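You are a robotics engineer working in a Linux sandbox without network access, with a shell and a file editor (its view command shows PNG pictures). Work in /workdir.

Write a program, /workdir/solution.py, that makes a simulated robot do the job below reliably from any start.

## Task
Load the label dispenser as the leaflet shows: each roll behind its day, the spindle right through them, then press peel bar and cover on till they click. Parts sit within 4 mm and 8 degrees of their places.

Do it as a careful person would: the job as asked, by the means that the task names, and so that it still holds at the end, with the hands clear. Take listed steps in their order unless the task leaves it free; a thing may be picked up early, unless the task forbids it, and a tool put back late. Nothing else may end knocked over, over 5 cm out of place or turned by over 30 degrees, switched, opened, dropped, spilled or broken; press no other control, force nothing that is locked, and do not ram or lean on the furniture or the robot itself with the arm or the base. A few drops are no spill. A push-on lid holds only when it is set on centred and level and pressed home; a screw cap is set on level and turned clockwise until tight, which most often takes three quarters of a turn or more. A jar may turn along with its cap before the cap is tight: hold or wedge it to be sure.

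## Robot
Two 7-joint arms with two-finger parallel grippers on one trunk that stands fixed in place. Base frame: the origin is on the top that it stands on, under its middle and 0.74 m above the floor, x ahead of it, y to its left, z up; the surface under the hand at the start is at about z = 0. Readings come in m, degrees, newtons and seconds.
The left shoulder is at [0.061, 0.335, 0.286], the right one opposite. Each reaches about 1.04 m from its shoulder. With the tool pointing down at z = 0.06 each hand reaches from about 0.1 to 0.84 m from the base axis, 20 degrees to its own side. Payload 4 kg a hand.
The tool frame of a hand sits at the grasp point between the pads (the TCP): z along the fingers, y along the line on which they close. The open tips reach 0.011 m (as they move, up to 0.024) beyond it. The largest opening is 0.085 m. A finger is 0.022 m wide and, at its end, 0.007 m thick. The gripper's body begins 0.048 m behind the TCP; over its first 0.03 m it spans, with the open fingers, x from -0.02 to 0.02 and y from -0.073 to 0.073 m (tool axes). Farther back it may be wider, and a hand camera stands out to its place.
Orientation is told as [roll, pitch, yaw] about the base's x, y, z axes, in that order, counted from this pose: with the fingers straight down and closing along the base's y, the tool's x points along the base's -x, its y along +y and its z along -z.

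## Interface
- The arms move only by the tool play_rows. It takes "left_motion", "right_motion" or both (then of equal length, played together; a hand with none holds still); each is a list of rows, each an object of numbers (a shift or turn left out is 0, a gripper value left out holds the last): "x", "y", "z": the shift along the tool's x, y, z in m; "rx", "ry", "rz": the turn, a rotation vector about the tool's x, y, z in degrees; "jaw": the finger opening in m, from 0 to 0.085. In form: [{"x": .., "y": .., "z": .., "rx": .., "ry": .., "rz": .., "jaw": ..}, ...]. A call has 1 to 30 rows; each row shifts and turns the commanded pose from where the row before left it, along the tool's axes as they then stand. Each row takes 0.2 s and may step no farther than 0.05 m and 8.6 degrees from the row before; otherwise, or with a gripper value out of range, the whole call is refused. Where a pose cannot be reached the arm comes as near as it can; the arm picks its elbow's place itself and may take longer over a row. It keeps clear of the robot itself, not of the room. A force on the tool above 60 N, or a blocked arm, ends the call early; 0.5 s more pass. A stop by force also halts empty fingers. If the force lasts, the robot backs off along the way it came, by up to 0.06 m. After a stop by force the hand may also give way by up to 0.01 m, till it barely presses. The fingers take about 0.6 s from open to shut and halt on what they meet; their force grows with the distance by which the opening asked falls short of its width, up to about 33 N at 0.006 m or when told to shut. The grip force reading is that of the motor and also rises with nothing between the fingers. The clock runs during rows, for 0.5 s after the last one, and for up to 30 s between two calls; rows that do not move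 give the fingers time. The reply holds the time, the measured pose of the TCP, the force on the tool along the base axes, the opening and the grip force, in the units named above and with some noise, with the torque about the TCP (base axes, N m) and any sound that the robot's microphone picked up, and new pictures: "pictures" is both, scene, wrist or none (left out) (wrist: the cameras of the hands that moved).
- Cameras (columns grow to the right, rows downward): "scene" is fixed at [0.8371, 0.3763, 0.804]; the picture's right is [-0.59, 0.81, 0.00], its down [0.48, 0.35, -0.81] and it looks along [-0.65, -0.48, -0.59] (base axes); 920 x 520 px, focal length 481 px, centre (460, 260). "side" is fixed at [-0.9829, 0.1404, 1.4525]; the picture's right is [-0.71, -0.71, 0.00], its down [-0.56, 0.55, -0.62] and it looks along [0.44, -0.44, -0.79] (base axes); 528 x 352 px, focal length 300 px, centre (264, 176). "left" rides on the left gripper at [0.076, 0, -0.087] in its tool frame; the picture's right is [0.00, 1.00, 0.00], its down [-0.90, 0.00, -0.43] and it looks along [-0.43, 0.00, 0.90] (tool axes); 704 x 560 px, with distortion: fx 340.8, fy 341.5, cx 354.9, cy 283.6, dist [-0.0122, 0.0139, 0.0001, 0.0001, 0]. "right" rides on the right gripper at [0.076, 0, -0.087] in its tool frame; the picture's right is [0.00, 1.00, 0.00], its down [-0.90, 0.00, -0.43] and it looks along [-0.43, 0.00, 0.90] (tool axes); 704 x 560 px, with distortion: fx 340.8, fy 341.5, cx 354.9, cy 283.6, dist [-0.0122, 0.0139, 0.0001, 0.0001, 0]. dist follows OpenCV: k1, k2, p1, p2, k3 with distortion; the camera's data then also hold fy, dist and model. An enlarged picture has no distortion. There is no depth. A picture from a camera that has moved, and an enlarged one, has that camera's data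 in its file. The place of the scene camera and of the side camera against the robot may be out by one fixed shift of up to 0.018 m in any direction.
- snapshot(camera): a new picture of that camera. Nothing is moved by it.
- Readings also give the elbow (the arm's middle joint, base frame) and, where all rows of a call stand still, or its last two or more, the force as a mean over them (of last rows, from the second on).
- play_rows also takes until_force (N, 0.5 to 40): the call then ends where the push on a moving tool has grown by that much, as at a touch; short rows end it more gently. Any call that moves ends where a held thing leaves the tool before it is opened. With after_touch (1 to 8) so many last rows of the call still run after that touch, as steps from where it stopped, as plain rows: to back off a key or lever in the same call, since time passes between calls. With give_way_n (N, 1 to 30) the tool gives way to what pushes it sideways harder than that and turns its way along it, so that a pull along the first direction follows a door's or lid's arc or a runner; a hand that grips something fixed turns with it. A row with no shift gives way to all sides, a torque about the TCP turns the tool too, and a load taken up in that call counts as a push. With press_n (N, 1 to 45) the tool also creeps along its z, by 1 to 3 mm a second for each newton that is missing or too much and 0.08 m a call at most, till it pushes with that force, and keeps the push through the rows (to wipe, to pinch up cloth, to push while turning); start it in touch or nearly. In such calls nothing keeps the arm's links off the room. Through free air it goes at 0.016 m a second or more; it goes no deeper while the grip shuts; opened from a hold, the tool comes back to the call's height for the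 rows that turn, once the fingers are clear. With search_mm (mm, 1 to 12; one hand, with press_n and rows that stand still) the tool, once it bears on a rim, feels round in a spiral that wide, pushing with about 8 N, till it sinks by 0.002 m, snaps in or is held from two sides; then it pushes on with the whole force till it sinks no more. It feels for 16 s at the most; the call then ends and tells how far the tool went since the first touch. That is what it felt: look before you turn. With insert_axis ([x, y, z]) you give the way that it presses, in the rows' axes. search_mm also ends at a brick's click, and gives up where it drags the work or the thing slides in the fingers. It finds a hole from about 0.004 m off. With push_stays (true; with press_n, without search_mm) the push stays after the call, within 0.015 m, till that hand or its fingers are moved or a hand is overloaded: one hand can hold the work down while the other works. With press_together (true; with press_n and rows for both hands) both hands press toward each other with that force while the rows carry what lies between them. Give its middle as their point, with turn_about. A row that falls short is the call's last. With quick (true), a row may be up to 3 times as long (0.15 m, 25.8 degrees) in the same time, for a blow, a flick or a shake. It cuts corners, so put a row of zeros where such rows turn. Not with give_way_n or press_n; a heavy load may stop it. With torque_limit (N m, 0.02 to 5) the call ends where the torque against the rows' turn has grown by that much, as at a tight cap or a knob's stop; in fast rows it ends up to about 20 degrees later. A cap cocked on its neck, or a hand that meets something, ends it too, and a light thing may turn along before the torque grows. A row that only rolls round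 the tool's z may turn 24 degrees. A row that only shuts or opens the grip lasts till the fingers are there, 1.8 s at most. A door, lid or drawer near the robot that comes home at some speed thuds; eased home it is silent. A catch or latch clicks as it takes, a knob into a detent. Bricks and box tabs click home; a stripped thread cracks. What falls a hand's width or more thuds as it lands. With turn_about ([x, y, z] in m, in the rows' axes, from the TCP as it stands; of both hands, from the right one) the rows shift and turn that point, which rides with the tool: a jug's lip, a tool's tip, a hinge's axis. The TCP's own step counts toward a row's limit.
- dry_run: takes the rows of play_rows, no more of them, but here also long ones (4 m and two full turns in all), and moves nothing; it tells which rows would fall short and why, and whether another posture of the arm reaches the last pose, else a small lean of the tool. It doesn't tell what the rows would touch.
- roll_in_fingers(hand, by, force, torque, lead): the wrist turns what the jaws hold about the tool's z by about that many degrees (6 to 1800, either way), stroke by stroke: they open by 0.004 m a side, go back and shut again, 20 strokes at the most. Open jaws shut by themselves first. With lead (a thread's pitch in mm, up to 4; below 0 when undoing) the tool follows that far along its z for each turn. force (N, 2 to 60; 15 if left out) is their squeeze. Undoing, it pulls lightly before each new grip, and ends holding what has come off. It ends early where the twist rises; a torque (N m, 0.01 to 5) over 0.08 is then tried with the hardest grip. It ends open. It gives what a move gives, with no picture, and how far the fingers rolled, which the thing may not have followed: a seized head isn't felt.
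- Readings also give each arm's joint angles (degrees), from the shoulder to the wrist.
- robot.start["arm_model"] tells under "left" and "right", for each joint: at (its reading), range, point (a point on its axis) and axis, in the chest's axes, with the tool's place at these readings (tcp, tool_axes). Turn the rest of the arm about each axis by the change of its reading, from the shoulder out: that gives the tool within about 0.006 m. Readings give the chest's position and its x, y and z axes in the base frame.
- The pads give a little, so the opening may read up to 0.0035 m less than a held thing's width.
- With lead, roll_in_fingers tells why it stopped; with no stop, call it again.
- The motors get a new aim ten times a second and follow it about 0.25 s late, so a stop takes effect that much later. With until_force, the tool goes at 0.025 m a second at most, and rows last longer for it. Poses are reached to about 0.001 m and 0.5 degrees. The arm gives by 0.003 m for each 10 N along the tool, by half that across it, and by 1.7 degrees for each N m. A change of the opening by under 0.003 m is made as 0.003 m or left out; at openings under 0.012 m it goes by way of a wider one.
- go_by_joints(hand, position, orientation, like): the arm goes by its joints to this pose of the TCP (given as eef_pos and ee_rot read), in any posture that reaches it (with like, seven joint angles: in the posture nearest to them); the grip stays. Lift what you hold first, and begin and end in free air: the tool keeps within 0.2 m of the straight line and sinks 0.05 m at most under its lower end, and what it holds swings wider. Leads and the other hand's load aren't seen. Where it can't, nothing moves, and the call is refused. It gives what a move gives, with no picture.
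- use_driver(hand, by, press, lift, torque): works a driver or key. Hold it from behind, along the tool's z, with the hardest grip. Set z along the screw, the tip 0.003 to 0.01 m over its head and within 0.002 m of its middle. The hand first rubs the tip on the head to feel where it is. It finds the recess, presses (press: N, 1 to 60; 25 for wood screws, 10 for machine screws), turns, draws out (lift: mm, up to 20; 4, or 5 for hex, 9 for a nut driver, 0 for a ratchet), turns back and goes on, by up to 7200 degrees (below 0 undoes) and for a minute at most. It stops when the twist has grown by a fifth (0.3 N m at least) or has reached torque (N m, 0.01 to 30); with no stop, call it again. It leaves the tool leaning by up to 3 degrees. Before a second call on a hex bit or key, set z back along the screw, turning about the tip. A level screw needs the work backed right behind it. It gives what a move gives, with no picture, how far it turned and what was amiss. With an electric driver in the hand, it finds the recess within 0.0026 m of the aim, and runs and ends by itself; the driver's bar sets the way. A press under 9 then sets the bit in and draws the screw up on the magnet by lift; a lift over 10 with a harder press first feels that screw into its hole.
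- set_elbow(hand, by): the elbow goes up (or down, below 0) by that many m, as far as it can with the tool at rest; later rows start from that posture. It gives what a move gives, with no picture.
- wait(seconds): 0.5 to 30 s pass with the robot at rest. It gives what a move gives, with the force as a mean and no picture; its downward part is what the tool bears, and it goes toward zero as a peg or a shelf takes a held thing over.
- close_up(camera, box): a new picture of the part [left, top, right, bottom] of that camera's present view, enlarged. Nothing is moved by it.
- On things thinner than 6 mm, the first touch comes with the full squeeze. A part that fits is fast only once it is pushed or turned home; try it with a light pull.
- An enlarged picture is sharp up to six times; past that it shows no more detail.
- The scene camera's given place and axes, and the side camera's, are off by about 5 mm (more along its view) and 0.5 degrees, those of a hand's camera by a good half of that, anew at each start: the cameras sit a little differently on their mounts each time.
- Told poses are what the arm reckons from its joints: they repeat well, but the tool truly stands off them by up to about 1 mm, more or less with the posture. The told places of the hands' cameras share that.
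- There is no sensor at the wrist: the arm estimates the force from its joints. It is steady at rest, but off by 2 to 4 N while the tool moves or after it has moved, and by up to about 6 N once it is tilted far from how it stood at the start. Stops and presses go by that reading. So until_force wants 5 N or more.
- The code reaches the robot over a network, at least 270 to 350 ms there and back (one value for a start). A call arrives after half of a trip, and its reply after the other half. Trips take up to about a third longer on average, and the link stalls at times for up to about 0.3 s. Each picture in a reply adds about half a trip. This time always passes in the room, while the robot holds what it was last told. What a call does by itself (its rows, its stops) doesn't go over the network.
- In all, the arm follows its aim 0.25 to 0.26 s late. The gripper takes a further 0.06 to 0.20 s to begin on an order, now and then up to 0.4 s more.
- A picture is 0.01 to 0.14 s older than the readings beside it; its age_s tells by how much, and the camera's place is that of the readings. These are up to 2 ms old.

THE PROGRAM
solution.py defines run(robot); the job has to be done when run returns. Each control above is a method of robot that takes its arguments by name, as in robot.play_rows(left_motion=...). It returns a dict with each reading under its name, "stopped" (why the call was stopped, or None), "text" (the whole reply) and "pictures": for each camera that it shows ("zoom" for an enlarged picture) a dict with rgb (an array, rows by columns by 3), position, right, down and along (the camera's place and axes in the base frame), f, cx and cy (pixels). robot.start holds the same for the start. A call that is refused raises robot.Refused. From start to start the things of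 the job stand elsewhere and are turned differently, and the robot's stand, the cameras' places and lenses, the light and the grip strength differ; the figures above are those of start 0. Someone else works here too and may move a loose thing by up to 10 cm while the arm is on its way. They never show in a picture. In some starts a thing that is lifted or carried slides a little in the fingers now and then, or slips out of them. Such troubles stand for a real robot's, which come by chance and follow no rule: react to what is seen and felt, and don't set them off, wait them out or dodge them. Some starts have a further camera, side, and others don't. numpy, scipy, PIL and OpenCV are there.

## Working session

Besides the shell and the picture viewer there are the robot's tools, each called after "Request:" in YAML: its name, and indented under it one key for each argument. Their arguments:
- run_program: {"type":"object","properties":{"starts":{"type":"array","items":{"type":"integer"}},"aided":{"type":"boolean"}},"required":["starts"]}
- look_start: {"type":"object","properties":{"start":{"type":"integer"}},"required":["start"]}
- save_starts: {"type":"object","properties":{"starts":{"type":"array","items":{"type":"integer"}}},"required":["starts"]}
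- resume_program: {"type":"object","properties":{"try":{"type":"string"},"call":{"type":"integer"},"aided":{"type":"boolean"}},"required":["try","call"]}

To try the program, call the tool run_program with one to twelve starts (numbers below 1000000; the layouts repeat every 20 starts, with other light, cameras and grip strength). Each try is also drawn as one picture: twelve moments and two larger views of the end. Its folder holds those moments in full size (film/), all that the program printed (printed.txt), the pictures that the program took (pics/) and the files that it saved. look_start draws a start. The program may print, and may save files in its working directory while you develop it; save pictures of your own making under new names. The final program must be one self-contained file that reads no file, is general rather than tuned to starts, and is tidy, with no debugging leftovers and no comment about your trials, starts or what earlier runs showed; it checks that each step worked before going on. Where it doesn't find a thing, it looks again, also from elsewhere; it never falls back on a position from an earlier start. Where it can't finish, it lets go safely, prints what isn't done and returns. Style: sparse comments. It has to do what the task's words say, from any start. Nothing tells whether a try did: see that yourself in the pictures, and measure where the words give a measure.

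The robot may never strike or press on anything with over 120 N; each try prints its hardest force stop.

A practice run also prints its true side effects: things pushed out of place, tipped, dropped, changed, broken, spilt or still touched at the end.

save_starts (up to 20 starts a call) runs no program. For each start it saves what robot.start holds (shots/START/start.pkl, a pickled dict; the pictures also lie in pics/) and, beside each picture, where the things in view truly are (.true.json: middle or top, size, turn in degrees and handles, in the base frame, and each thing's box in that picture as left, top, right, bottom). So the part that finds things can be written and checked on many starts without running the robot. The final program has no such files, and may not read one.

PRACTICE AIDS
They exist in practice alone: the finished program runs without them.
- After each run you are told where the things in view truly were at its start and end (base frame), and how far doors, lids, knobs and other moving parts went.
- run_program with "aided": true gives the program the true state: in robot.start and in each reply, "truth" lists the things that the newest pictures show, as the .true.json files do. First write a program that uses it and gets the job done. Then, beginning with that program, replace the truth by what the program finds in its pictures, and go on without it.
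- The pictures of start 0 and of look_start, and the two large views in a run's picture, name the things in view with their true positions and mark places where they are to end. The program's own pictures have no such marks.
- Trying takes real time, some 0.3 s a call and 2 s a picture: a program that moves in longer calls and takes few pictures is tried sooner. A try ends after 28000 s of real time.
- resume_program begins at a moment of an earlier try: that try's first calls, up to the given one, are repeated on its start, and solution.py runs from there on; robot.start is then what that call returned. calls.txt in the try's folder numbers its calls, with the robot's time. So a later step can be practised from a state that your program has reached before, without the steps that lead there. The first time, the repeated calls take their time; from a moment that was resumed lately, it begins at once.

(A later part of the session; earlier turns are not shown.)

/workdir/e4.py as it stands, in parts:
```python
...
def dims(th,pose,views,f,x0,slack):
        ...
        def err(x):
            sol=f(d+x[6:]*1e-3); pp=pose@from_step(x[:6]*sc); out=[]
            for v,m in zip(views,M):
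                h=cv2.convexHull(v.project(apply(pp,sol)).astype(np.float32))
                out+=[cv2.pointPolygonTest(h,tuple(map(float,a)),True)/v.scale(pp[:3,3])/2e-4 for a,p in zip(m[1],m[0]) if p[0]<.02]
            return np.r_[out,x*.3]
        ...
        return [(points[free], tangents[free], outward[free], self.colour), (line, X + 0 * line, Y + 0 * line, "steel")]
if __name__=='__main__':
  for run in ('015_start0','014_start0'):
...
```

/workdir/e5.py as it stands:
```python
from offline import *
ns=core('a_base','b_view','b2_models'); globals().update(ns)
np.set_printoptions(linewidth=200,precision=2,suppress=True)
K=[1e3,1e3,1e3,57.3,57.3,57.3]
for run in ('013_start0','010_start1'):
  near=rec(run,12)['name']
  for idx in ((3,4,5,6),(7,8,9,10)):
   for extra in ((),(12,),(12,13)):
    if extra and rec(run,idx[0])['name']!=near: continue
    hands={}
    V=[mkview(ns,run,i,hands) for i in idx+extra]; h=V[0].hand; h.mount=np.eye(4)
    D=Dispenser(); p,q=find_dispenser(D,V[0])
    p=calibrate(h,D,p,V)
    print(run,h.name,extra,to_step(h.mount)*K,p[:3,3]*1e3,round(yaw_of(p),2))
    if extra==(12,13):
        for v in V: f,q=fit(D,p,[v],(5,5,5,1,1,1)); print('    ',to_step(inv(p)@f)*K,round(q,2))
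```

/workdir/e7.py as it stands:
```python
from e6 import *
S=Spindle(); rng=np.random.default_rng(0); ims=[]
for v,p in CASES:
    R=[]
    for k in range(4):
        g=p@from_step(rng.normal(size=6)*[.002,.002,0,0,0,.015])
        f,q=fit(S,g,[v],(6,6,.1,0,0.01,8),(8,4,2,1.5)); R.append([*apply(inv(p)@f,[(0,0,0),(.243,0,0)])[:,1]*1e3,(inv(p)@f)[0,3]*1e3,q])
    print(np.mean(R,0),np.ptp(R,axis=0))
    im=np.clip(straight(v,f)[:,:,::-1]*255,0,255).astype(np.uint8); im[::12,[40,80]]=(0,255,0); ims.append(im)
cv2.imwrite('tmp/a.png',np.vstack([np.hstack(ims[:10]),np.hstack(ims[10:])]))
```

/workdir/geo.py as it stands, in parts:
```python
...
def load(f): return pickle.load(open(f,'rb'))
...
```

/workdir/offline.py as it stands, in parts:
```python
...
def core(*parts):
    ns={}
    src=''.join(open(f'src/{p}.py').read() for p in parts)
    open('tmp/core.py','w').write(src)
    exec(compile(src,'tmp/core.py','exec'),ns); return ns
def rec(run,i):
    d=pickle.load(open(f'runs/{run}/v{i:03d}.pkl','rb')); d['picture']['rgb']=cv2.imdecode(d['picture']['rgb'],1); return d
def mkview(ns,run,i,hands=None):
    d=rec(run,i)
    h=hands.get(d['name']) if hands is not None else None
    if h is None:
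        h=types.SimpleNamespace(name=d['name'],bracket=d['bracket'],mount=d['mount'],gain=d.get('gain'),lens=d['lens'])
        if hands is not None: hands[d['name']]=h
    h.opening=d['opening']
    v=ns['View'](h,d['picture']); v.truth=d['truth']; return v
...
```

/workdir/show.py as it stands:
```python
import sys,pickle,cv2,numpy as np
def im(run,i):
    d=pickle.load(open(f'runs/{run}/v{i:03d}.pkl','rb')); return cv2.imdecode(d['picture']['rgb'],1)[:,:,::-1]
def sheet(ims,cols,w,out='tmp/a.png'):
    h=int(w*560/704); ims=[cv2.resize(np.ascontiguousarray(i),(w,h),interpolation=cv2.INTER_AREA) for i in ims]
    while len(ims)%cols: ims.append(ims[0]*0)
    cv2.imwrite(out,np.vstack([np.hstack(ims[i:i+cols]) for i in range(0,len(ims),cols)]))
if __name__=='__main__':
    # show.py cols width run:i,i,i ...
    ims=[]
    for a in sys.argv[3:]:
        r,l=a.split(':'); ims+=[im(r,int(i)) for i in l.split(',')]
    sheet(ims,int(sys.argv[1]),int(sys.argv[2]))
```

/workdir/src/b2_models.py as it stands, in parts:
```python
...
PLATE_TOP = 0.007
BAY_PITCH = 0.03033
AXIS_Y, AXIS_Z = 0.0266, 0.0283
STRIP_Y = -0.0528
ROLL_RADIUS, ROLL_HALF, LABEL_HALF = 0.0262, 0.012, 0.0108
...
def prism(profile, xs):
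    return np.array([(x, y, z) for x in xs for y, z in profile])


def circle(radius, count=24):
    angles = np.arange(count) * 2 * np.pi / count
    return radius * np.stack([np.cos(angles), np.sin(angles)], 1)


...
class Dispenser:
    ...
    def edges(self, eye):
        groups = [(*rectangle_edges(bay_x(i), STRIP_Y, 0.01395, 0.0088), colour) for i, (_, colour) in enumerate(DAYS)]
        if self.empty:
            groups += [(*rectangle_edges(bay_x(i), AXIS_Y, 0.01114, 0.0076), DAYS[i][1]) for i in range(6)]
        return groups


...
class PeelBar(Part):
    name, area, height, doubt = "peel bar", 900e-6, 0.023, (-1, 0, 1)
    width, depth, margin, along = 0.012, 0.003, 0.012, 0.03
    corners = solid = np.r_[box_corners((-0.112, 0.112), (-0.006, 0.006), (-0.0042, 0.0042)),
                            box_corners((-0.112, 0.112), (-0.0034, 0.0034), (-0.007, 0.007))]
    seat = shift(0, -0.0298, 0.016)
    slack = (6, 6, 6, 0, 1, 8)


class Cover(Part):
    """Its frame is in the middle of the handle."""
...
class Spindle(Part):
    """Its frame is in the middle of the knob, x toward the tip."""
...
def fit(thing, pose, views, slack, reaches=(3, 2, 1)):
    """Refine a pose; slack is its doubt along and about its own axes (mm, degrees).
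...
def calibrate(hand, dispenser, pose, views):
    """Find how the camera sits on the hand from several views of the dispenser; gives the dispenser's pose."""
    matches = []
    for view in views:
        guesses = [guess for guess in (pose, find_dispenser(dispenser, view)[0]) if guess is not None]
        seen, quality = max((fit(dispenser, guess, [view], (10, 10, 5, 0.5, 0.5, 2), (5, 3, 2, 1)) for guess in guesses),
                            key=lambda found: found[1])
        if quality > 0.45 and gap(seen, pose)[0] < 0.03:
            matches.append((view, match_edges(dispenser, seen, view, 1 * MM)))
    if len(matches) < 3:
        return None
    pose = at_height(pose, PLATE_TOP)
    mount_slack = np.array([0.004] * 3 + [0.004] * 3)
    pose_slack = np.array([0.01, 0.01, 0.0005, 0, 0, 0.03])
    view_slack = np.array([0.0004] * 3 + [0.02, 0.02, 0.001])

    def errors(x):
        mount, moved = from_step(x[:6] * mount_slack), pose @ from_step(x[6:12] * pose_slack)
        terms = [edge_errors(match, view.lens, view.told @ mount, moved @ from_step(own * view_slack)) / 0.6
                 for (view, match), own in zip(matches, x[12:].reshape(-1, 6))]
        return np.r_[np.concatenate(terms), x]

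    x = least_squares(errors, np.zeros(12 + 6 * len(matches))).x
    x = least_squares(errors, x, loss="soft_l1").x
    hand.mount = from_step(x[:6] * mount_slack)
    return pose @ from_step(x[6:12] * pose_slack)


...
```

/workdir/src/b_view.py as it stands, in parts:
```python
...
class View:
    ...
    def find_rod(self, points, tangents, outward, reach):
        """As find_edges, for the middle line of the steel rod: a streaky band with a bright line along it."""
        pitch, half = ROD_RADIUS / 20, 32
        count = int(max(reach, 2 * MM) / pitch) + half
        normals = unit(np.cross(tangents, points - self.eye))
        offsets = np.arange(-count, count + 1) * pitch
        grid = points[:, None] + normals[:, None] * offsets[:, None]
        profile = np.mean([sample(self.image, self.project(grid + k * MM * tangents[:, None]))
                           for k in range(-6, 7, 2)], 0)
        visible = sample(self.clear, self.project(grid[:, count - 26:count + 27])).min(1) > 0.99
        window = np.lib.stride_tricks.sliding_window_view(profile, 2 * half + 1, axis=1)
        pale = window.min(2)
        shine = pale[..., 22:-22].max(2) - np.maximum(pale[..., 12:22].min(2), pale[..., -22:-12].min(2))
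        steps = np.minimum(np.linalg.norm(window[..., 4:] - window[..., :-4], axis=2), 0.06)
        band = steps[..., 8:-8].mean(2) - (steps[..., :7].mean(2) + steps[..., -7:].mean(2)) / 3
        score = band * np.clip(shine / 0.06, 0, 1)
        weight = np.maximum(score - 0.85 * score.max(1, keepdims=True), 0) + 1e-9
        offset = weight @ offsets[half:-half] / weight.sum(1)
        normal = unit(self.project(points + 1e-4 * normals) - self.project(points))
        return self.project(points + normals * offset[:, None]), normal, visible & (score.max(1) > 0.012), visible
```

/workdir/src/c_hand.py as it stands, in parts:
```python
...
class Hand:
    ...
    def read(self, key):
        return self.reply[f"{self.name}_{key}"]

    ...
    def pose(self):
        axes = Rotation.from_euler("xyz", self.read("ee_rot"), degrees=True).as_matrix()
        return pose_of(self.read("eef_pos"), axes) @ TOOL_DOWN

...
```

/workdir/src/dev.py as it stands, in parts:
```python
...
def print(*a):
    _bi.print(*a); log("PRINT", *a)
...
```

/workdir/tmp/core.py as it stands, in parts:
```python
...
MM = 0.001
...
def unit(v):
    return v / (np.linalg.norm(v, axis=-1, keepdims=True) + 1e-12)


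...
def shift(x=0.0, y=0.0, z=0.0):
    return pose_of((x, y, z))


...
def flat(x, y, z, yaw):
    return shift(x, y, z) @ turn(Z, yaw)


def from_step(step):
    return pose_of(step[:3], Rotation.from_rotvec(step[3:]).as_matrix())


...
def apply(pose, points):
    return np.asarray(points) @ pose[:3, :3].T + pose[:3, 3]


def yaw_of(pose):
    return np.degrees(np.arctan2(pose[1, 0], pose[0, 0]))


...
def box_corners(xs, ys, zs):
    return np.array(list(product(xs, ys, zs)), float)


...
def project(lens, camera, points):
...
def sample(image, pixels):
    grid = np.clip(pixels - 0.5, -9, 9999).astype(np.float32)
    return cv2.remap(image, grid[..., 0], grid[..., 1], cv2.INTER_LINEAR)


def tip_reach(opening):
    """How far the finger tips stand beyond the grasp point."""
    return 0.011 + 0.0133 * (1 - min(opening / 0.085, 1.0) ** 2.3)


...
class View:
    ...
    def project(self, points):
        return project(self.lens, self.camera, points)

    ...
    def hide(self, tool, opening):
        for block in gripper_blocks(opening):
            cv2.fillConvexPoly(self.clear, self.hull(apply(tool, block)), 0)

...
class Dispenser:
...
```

```bash
cd /workdir && python3 - <<'E'
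p='src/b2_models.py'; s=open(p).read()
s=s.replace("BAY_PITCH = 0.03033","BAY_PITCH = 0.03").replace("AXIS_Y, AXIS_Z = 0.0266, 0.0283","AXIS_Y, AXIS_Z = 0.0263, 0.0283").replace("STRIP_Y = -0.0528","STRIP_Y = -0.0522")
s=s.replace("0.01395, 0.0088)","0.01375, 0.0087)").replace("0.01114, 0.0076)","0.01105, 0.00755)").replace("shift(0, -0.0298, 0.016)","shift(0, -0.0295, 0.016)")
s=s.replace("view_slack = np.array([0.0004] * 3 + [0.02, 0.02, 0.001])","view_slack = np.array([0.0003] * 3 + [0.005, 0.005, 0.001])")
open(p,'w').write(s)
E
python3 e5.py | grep -v '^   '; cat > e10.py <<'E'
from e4 import *
K=np.array([1e3,1e3,1e3,57.3,57.3,57.3])
def views(run,idx):
    V=[mkview(ns,run,i) for i in idx]
    for v in V: v.hand.mount=from_step(np.array([1.3,-1.1,-1.8,.45,0,-.04])/K)
    return V
def show(n,r): d,pose,q=r; print(n,d*1e3,pose[:3,3]*1e3,round(yaw_of(pose),2),round(np.degrees(pose[2,0]),2),round(q,2))
show('knob',dims(Spindle(),flat(.311,-.437,.021,89.2),views('016_start0',(3,4,5,6)),lambda d:prism(circle(d[1],16),(-d[0],d[0])),(.011,.01),(5,5,5,0,.3,2)))
import e4
src=open('e4.py').read().replace('if p[0]<.02','').replace("if __name__","if 0 and __name__"); exec(src)
hf=lambda d:np.concatenate([box_corners((-x,x),(-y,y),(-d[2],z)) for x,y,z in ((d[0],d[1]-.0015,d[2]-.0015),(d[0]-.0015,d[1],d[2]-.0015),(d[0]-.0015,d[1]-.0015,d[2]))])
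show('handle',dims(Cover(),flat(.414,-.321,.036,-90.8),views('016_start0',(22,23,24,25)),hf,(.0246,.0077,.0065),(5,5,5,0,.3,2)))
bf=lambda d:prism(np.array([(-d[1],-d[2]),(-d[1],d[2]),(-d[3],.007),(d[3],.007),(d[1],d[2]),(d[1],-d[2]),(d[3],-.007),(-d[3],-.007)]),(-d[0],d[0]))
show('bar',dims(PeelBar(),flat(.347,-.320,.023,-90.8),views('016_start0',(14,15,16,17)),bf,(.112,.006,.0042,.0034),(5,5,5,0,.3,2)))
for th,p,idx in ((Spindle(),flat(.311,-.437,.021,89.2),(3,4,5,6)),(Cover(),flat(.414,-.321,.036,-90.8),(22,23,24,25)),(PeelBar(),flat(.347,-.320,.023,-90.8),(14,15,16,17))):
    V=views('016_start0',idx)
    for vs in (V[:2],V[2:3],V[3:]):
        f,q=fit(th,p,vs,(6,6,6,0,1,3),(4,2,1.5)); print(th.name,len(vs),f[:3,3]*1e3,round(yaw_of(f),2),round(np.degrees(f[2,0]),2),round(q,2))
E
python3 e10.py
```

```text
013_start0 right () [ 1.67 -1.74 -1.76  0.32 -0.06  0.  ] [280.08 -38.7    6.92] 151.27
013_start0 right (12,) [ 1.25 -1.26 -1.7   0.41  0.01 -0.03] [280.02 -38.79   6.8 ] 151.31
013_start0 right (12, 13) [ 1.16 -1.07 -1.7   0.44  0.03 -0.03] [280.02 -38.8    6.77] 151.31
013_start0 left () [-5.28  1.55  3.28 -0.01  0.14  0.02] [280.83 -39.17   7.  ] 151.26
010_start1 right () [ 0.04  0.52 -3.55  0.15  0.11 -0.02] [257.92  13.41   6.96] -151.27
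010_start1 right (12,) [-0.17  0.67 -3.48  0.17  0.15 -0.06] [257.94  13.39   6.9 ] -151.23
010_start1 right (12, 13) [-0.23  0.84 -3.45  0.21  0.17 -0.07] [257.96  13.4    6.86] -151.23
010_start1 left () [-0.52  1.99  5.06 -0.1  -0.01 -0.06] [258.63  13.83   7.24] -151.38
knob [10.87  9.94] [ 310.58 -435.83   18.77] 89.24 0.62 0.85
handle [24.7   7.69  6.83] [ 413.74 -320.     33.46] -90.64 0.6 0.96
bar [112.31   5.92   4.96   2.9 ] [ 346.61 -319.01   19.83] -90.8 0.11 0.99
spindle 2 [ 310.55 -436.22   18.93] 89.01 0.49 0.93
spindle 1 [ 310.72 -435.66   18.65] 88.82 0.58 0.88
spindle 1 [ 310.47 -436.2    18.12] 88.88 0.43 0.91
cover 2 [ 413.95 -319.94   33.43] -90.87 -0.12 1.0
cover 1 [ 413.69 -319.34   34.83] -90.91 0.32 1.0
cover 1 [ 413.48 -319.31   34.68] -90.92 0.54 0.98
peel bar 2 [ 346.83 -319.05   20.43] -90.82 0.03 1.0
peel bar 1 [ 346.43 -318.69   20.96] -90.84 0.04 1.0
peel bar 1 [ 346.43 -318.78   21.37] -90.87 0.16 1.0
```

```bash
cd /workdir && cat > e11.py <<'E'
from offline import *
ns=core('a_base','b_view','b2_models'); globals().update(ns)
np.set_printoptions(linewidth=200,precision=2,suppress=True)
K=np.array([1e3,1e3,1e3,57.3,57.3,57.3])
def straight(v,pose):
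    pts=apply(pose,np.arange(-0.02,0.26,0.001)[:,None]*X); t=pose[:3,0]
    n=unit(np.cross(t,pts-v.eye)); off=np.arange(-60,61)*0.25*MM
    return sample(v.image,v.project(pts[:,None]+n[:,None]*off[:,None]))
ims=[]
for run,idx in (('016_start0',(7,8)),('016_start0',(9,10)),('015_start0',(7,8)),('015_start0',(9,10)),('015_start0',(11,12))):
    V=[mkview(ns,run,i) for i in idx]; st=rec(run,idx[0])['state']; aim=st['hands']['right']['aim']
    for v in V: v.hand.mount=from_step(np.array([-5.28,1.55,3.28,-0.01,0.14,0.02])/K); v.hide(aim,.0196)
    S=Spindle(); held=aim@st['hands']['right']['holds']
    knob=apply(aim,(0,0,tip_reach(.0196)-.007)); t=V[0].truth['roll spindle']
    g=flat(knob[0],t['centre'][1]-.116,knob[2],90)
    f,q=fit(S,g,V,(.01,.01,.01,0,6,.7),(25,12,6,3,2))
    f2,q2=fit(S,f,V,(3,3,3,0,6,.7),(3,2))
    D=Dispenser(); D.empty=False; d,qd=fit(D,flat(.256,-.03,.007,-90),V,(2,2,.3,0,0,.3))
    print(run,idx,t['centre'],t['tilt'],t['foot_top_z'],'knob',g[:3,3]*1e3,'mid',apply(f,(.116,0,0))*1e3,'tip',apply(f,(.243,0,0))*1e3,round(q,2),'| free',f2[:3,3]*1e3,apply(f2,(.243,0,0))*1e3,'| D',d[:3,3]*1e3,round(yaw_of(d),2))
    for v in V:
        im=np.clip(straight(v,f)[:,:,::-1]*255,0,255).astype(np.uint8); im[::12,[40,80]]=(0,255,0); ims.append(im)
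cv2.imwrite('tmp/a.png',np.hstack(ims))
E
python3 e11.py
```

```text
016_start0 (7, 8) [0.284, -0.301, 0.033] 88 [0.017, 0.049] knob [ 286.21 -417.     35.54] mid [ 287.6  -301.01   35.41] tip [ 289.12 -174.02   35.26] 0.68 | free [ 285.59 -418.73   34.49] [ 290.19 -175.78   36.87] | D [257.97 -30.15   7.17] -89.82
016_start0 (9, 10) [0.283, -0.299, 0.035] 90 [0.023, 0.048] knob [ 283.43 -415.     35.1 ] mid [ 283.85 -299.     34.41] tip [ 284.32 -172.01   33.66] 0.65 | free [ 285.71 -414.97   35.78] [ 283.51 -171.99   33.72] | D [257.83 -30.28   7.05] -89.98
015_start0 (7, 8) [0.281, -0.31, 0.027] 87 [0.007, 0.047] knob [ 280.32 -426.     34.91] mid [ 281.71 -310.24   27.66] tip [ 283.22 -183.49   19.72] 0.52 | free [ 281.66 -428.89   32.98] [ 282.62 -186.2    20.8 ] | D [257.97 -30.27   7.09] -90.02
015_start0 (9, 10) [0.283, -0.306, 0.035] 90 [0.022, 0.049] knob [ 283.32 -422.     36.46] mid [ 283.65 -306.01   35.11] tip [ 284.01 -179.02   33.63] 0.6 | free [ 284.08 -420.55   33.28] [ 283.68 -177.56   34.99] | D [257.98 -30.17   6.98] -89.93
015_start0 (11, 12) [0.283, -0.305, 0.035] 91 [0.021, 0.049] knob [ 282.45 -421.     36.24] mid [ 283.66 -305.01   35.06] tip [ 284.99 -178.03   33.78] 0.6 | free [ 283.02 -419.86   32.79] [ 284.74 -176.88   35.3 ] | D [257.98 -30.41   7.11] -90.02
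```

View /workdir/tmp/a.png

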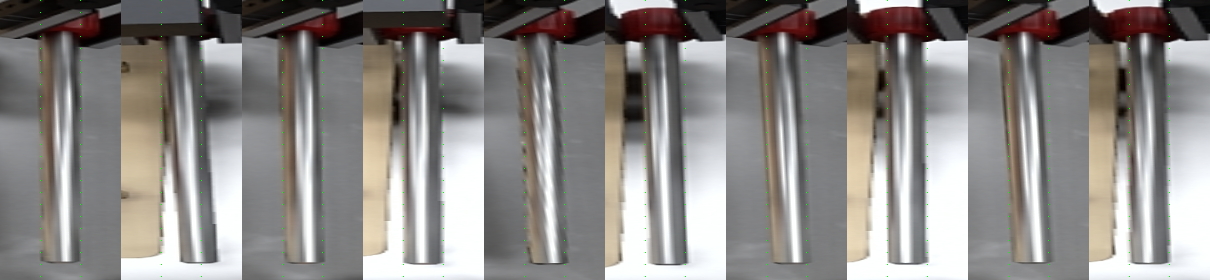

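```bash
cd /workdir && python3 - <<'E'
p='src/b_view.py'; s=open(p).read()
old=s[s.index("        score = band * np.clip"):]
new='''        score = band * np.clip(shine / 0.06, 0, 1) * visible[:, None]
        rows, places = np.arange(len(points)), np.arange(score.shape[1])
        ends = np.array(list(product(places[::2], repeat=2)))
        lines = np.rint(np.linspace(*ends.T, len(points)).T).astype(int)
        line = lines[score[rows, lines].sum(1).argmax()]
        score *= abs(places - line[:, None]) <= 5
        weight = np.maximum(score - 0.85 * score.max(1, keepdims=True), 0) + 1e-9
        offset = weight @ offsets[half:-half] / weight.sum(1)
        normal = unit(self.project(points + 1e-4 * normals) - self.project(points))
        return self.project(points + normals * offset[:, None]), normal, score.max(1) > 0.012, visible
'''
open(p,'w').write(s.replace(old,new))
E
sed -i 's/print(run,idx.*/print(run,idx,t["centre"],"mid",apply(f,(.116,0,0))*1e3,"tip",apply(f,(.243,0,0))*1e3,round(q,2),"| free",f2[:3,3]*1e3,apply(f2,(.243,0,0))*1e3)/' e11.py; python3 e11.py; cp tmp/a.png tmp/b.png; python3 e7.py | awk '{printf "%s ", $0; if (NR%2==0) print ""}'; python3 -c "
import cv2,numpy as np
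a=cv2.imread('tmp/a.png');b=cv2.imread('tmp/b.png');cv2.imwrite('tmp/a.png',np.vstack([b,a]))"
```

```text
016_start0 (7, 8) [0.284, -0.301, 0.033] mid [ 285.43 -301.04   32.51] tip [ 284.57 -174.09   29.18] 0.76 | free [ 286.78 -417.65   36.  ] [ 284.34 -174.76   29.05]
016_start0 (9, 10) [0.283, -0.299, 0.035] mid [ 283.85 -299.     34.4 ] tip [ 284.31 -172.01   33.64] 0.68 | free [ 284.1  -413.45   33.82] [ 284.05 -170.45   34.35]
015_start0 (7, 8) [0.281, -0.31, 0.027] mid [ 281.7  -310.24   27.66] tip [ 283.22 -183.49   19.72] 0.52 | free [ 281.67 -428.89   32.98] [ 282.62 -186.2    20.8 ]
015_start0 (9, 10) [0.283, -0.306, 0.035] mid [ 283.65 -306.01   35.11] tip [ 284.02 -179.02   33.63] 0.6 | free [ 283.7  -420.93   32.81] [ 283.83 -177.95   35.19]
015_start0 (11, 12) [0.283, -0.305, 0.035] mid [ 283.65 -305.01   35.05] tip [ 284.96 -178.03   33.75] 0.6 | free [ 282.83 -419.94   32.52] [ 284.82 -176.97   35.41]
[-0.74 -0.56  0.44  0.9 ] [0.   0.01 0.01 0.  ] [-0.04 -0.52  0.31  0.92] [0.   0.   0.01 0.  ] 
[ 0.05 -1.19  2.01  0.78] [0.   0.2  0.01 0.02] [-0.33 -0.14 -0.72  0.62] [0.05 0.03 0.07 0.  ] 
[ 0.75 -0.17  1.48  0.64] [0.01 0.   0.03 0.  ] [0.02 0.29 1.13 0.86] [0.01 0.   0.03 0.01] 
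[0.02 0.32 1.59 0.81] [0.   0.01 0.01 0.  ] [0.37 0.22 0.04 0.83] [0.01 0.04 0.01 0.01] 
[-0.93  1.44  1.03  0.85] [0.01 0.09 0.   0.  ] [-0.66 -0.02  1.76  0.73] [0.   0.   0.01 0.02] 
[-1.11  2.6  -1.83  0.91] [0.01 0.02 0.   0.  ] [0.35 2.27 1.55 0.85] [0.   0.   0.01 0.  ] 
[0.46 1.15 1.32 0.78] [0.   0.   0.01 0.  ] [ 0.37  0.02 -0.04  0.96] [0.15 0.06 0.01 0.03] 
[-0.87 -0.52  1.41  0.92] [0. 0. 0. 0.] [-0.83 -0.5   1.4   0.8 ] [0.01 0.01 0.03 0.01] 
[ 0.69  0.03 -0.21  0.97] [0.01 0.03 0.   0.  ] [-0.02  0.05  2.57  0.89] [0.   0.06 0.   0.  ] 
[ 0.1  -0.22  2.72  0.93] [0.01 0.01 0.   0.  ] [-0.52 -1.29  2.    0.99] [0.   0.   0.01 0.  ] 
```

View /workdir/tmp/a.png

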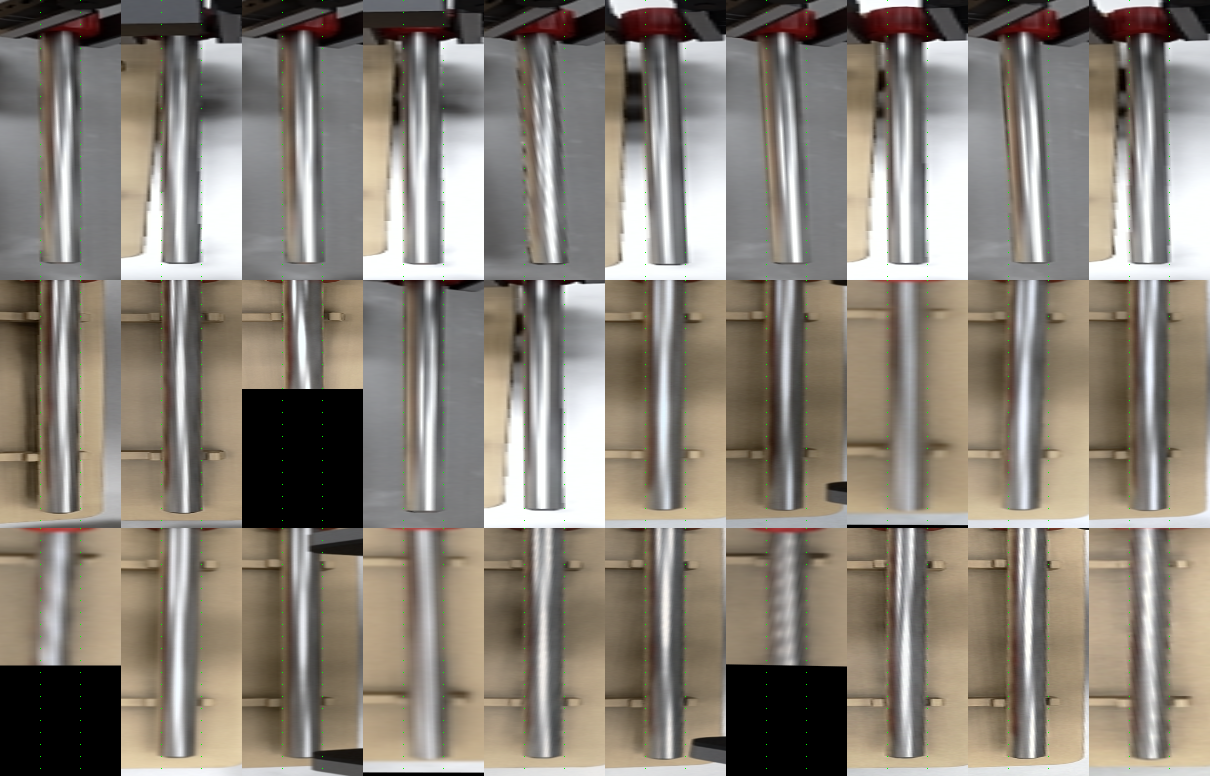

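```bash
cd /workdir && python3 - <<'E'
import json,glob
for s in range(20):
    T={}
    for f in glob.glob(f'shots/{s}/pics/*.true.json'):
        d=json.load(open(f))
        d=d if isinstance(d,list) else d.get('things',d)
        for t in d: T[t['name']]=t
    print(s,[(t['yaw'],t['tilt']) if t['tilt']!=90 else t['yaw'] for n,t in T.items() if 'label roll' in n], sorted({t['centre'][2] for n,t in T.items() if 'label roll' in n}), [round(c*1000) for c in T['label dispenser leaflet']['centre']],T['label dispenser leaflet']['yaw'],T['label dispenser leaflet']['size'] if s<2 else '')
E
python3 show.py 2 500 016_start0:1 010_start1:57
```

```text
0 [7.0, 7.0, 7.0, 7.0, 7.0, 7.0, 7.0] [0.034] [581, -36, 133] -87.0 [0.42, 0.193, 0.265]
1 [2.0, 2.0, 2.0, 2.0, 2.0, 2.0, 2.0] [0.034] [565, 117, 133] -79.0 [0.42, 0.193, 0.265]
2 [10.0, 10.0, 10.0, 10.0, 10.0, 10.0, 10.0] [0.034] [582, 77, 133] -87.0 
3 [-3.0, -3.0, -3.0, -3.0, -3.0, -3.0, -3.0] [0.034] [576, 57, 133] -90.0 
4 [-2.0, -2.0, -2.0, -2.0, -2.0, -2.0, -2.0] [0.034] [579, 61, 133] -95.0 
5 [4.0, 4.0, 4.0, 4.0, 4.0, 4.0, 4.0] [0.034] [576, 16, 133] -89.0 
6 [9.0, 9.0, 9.0, 9.0, 9.0, 9.0, 9.0] [0.034] [579, 42, 133] -93.0 
7 [10.0, 10.0, 10.0, 10.0, 10.0, 10.0, 10.0] [0.034] [582, 42, 133] -92.0 
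8 [2.0, 2.0, 2.0, 2.0, 2.0, 2.0, 2.0] [0.034] [555, 33, 133] -93.0 
9 [7.0, 7.0, 7.0, 7.0, 7.0, 7.0, 7.0] [0.034] [546, 143, 133] -86.0 
10 [-13.0, -13.0, -13.0, -13.0, -13.0, -13.0, -13.0] [0.034] [573, -28, 133] -91.0 
11 [1.0, 1.0, 1.0, 1.0, 1.0, 1.0, 1.0] [0.034] [584, -10, 133] -90.0 
12 [0.0, 0.0, 0.0, 0.0, 0.0, 0.0, 0.0] [0.034] [582, 40, 133] -90.0 
13 [-5.0, -5.0, -5.0, -5.0, -5.0, -5.0, -5.0] [0.034] [583, 139, 133] -89.0 
14 [4.0, 4.0, 4.0, 4.0, 4.0, 4.0, 4.0] [0.034] [541, 125, 133] -91.0 
15 [1.0, 1.0, 1.0, 1.0, 1.0, 1.0, 1.0] [0.034] [574, 18, 133] -91.0 
16 [2.0, 2.0, 2.0, 2.0, 2.0, 2.0, 2.0] [0.034] [542, 0, 133] -102.0 
17 [4.0, 4.0, 4.0, 4.0, 4.0, 4.0, 4.0] [0.034] [574, 42, 133] -93.0 
18 [1.0, 1.0, 1.0, 1.0, 1.0, 1.0, 1.0] [0.034] [571, 118, 133] -97.0 
19 [-2.0, -2.0, -2.0, -2.0, -2.0, -2.0, -2.0] [0.034] [576, 68, 133] -94.0 
```

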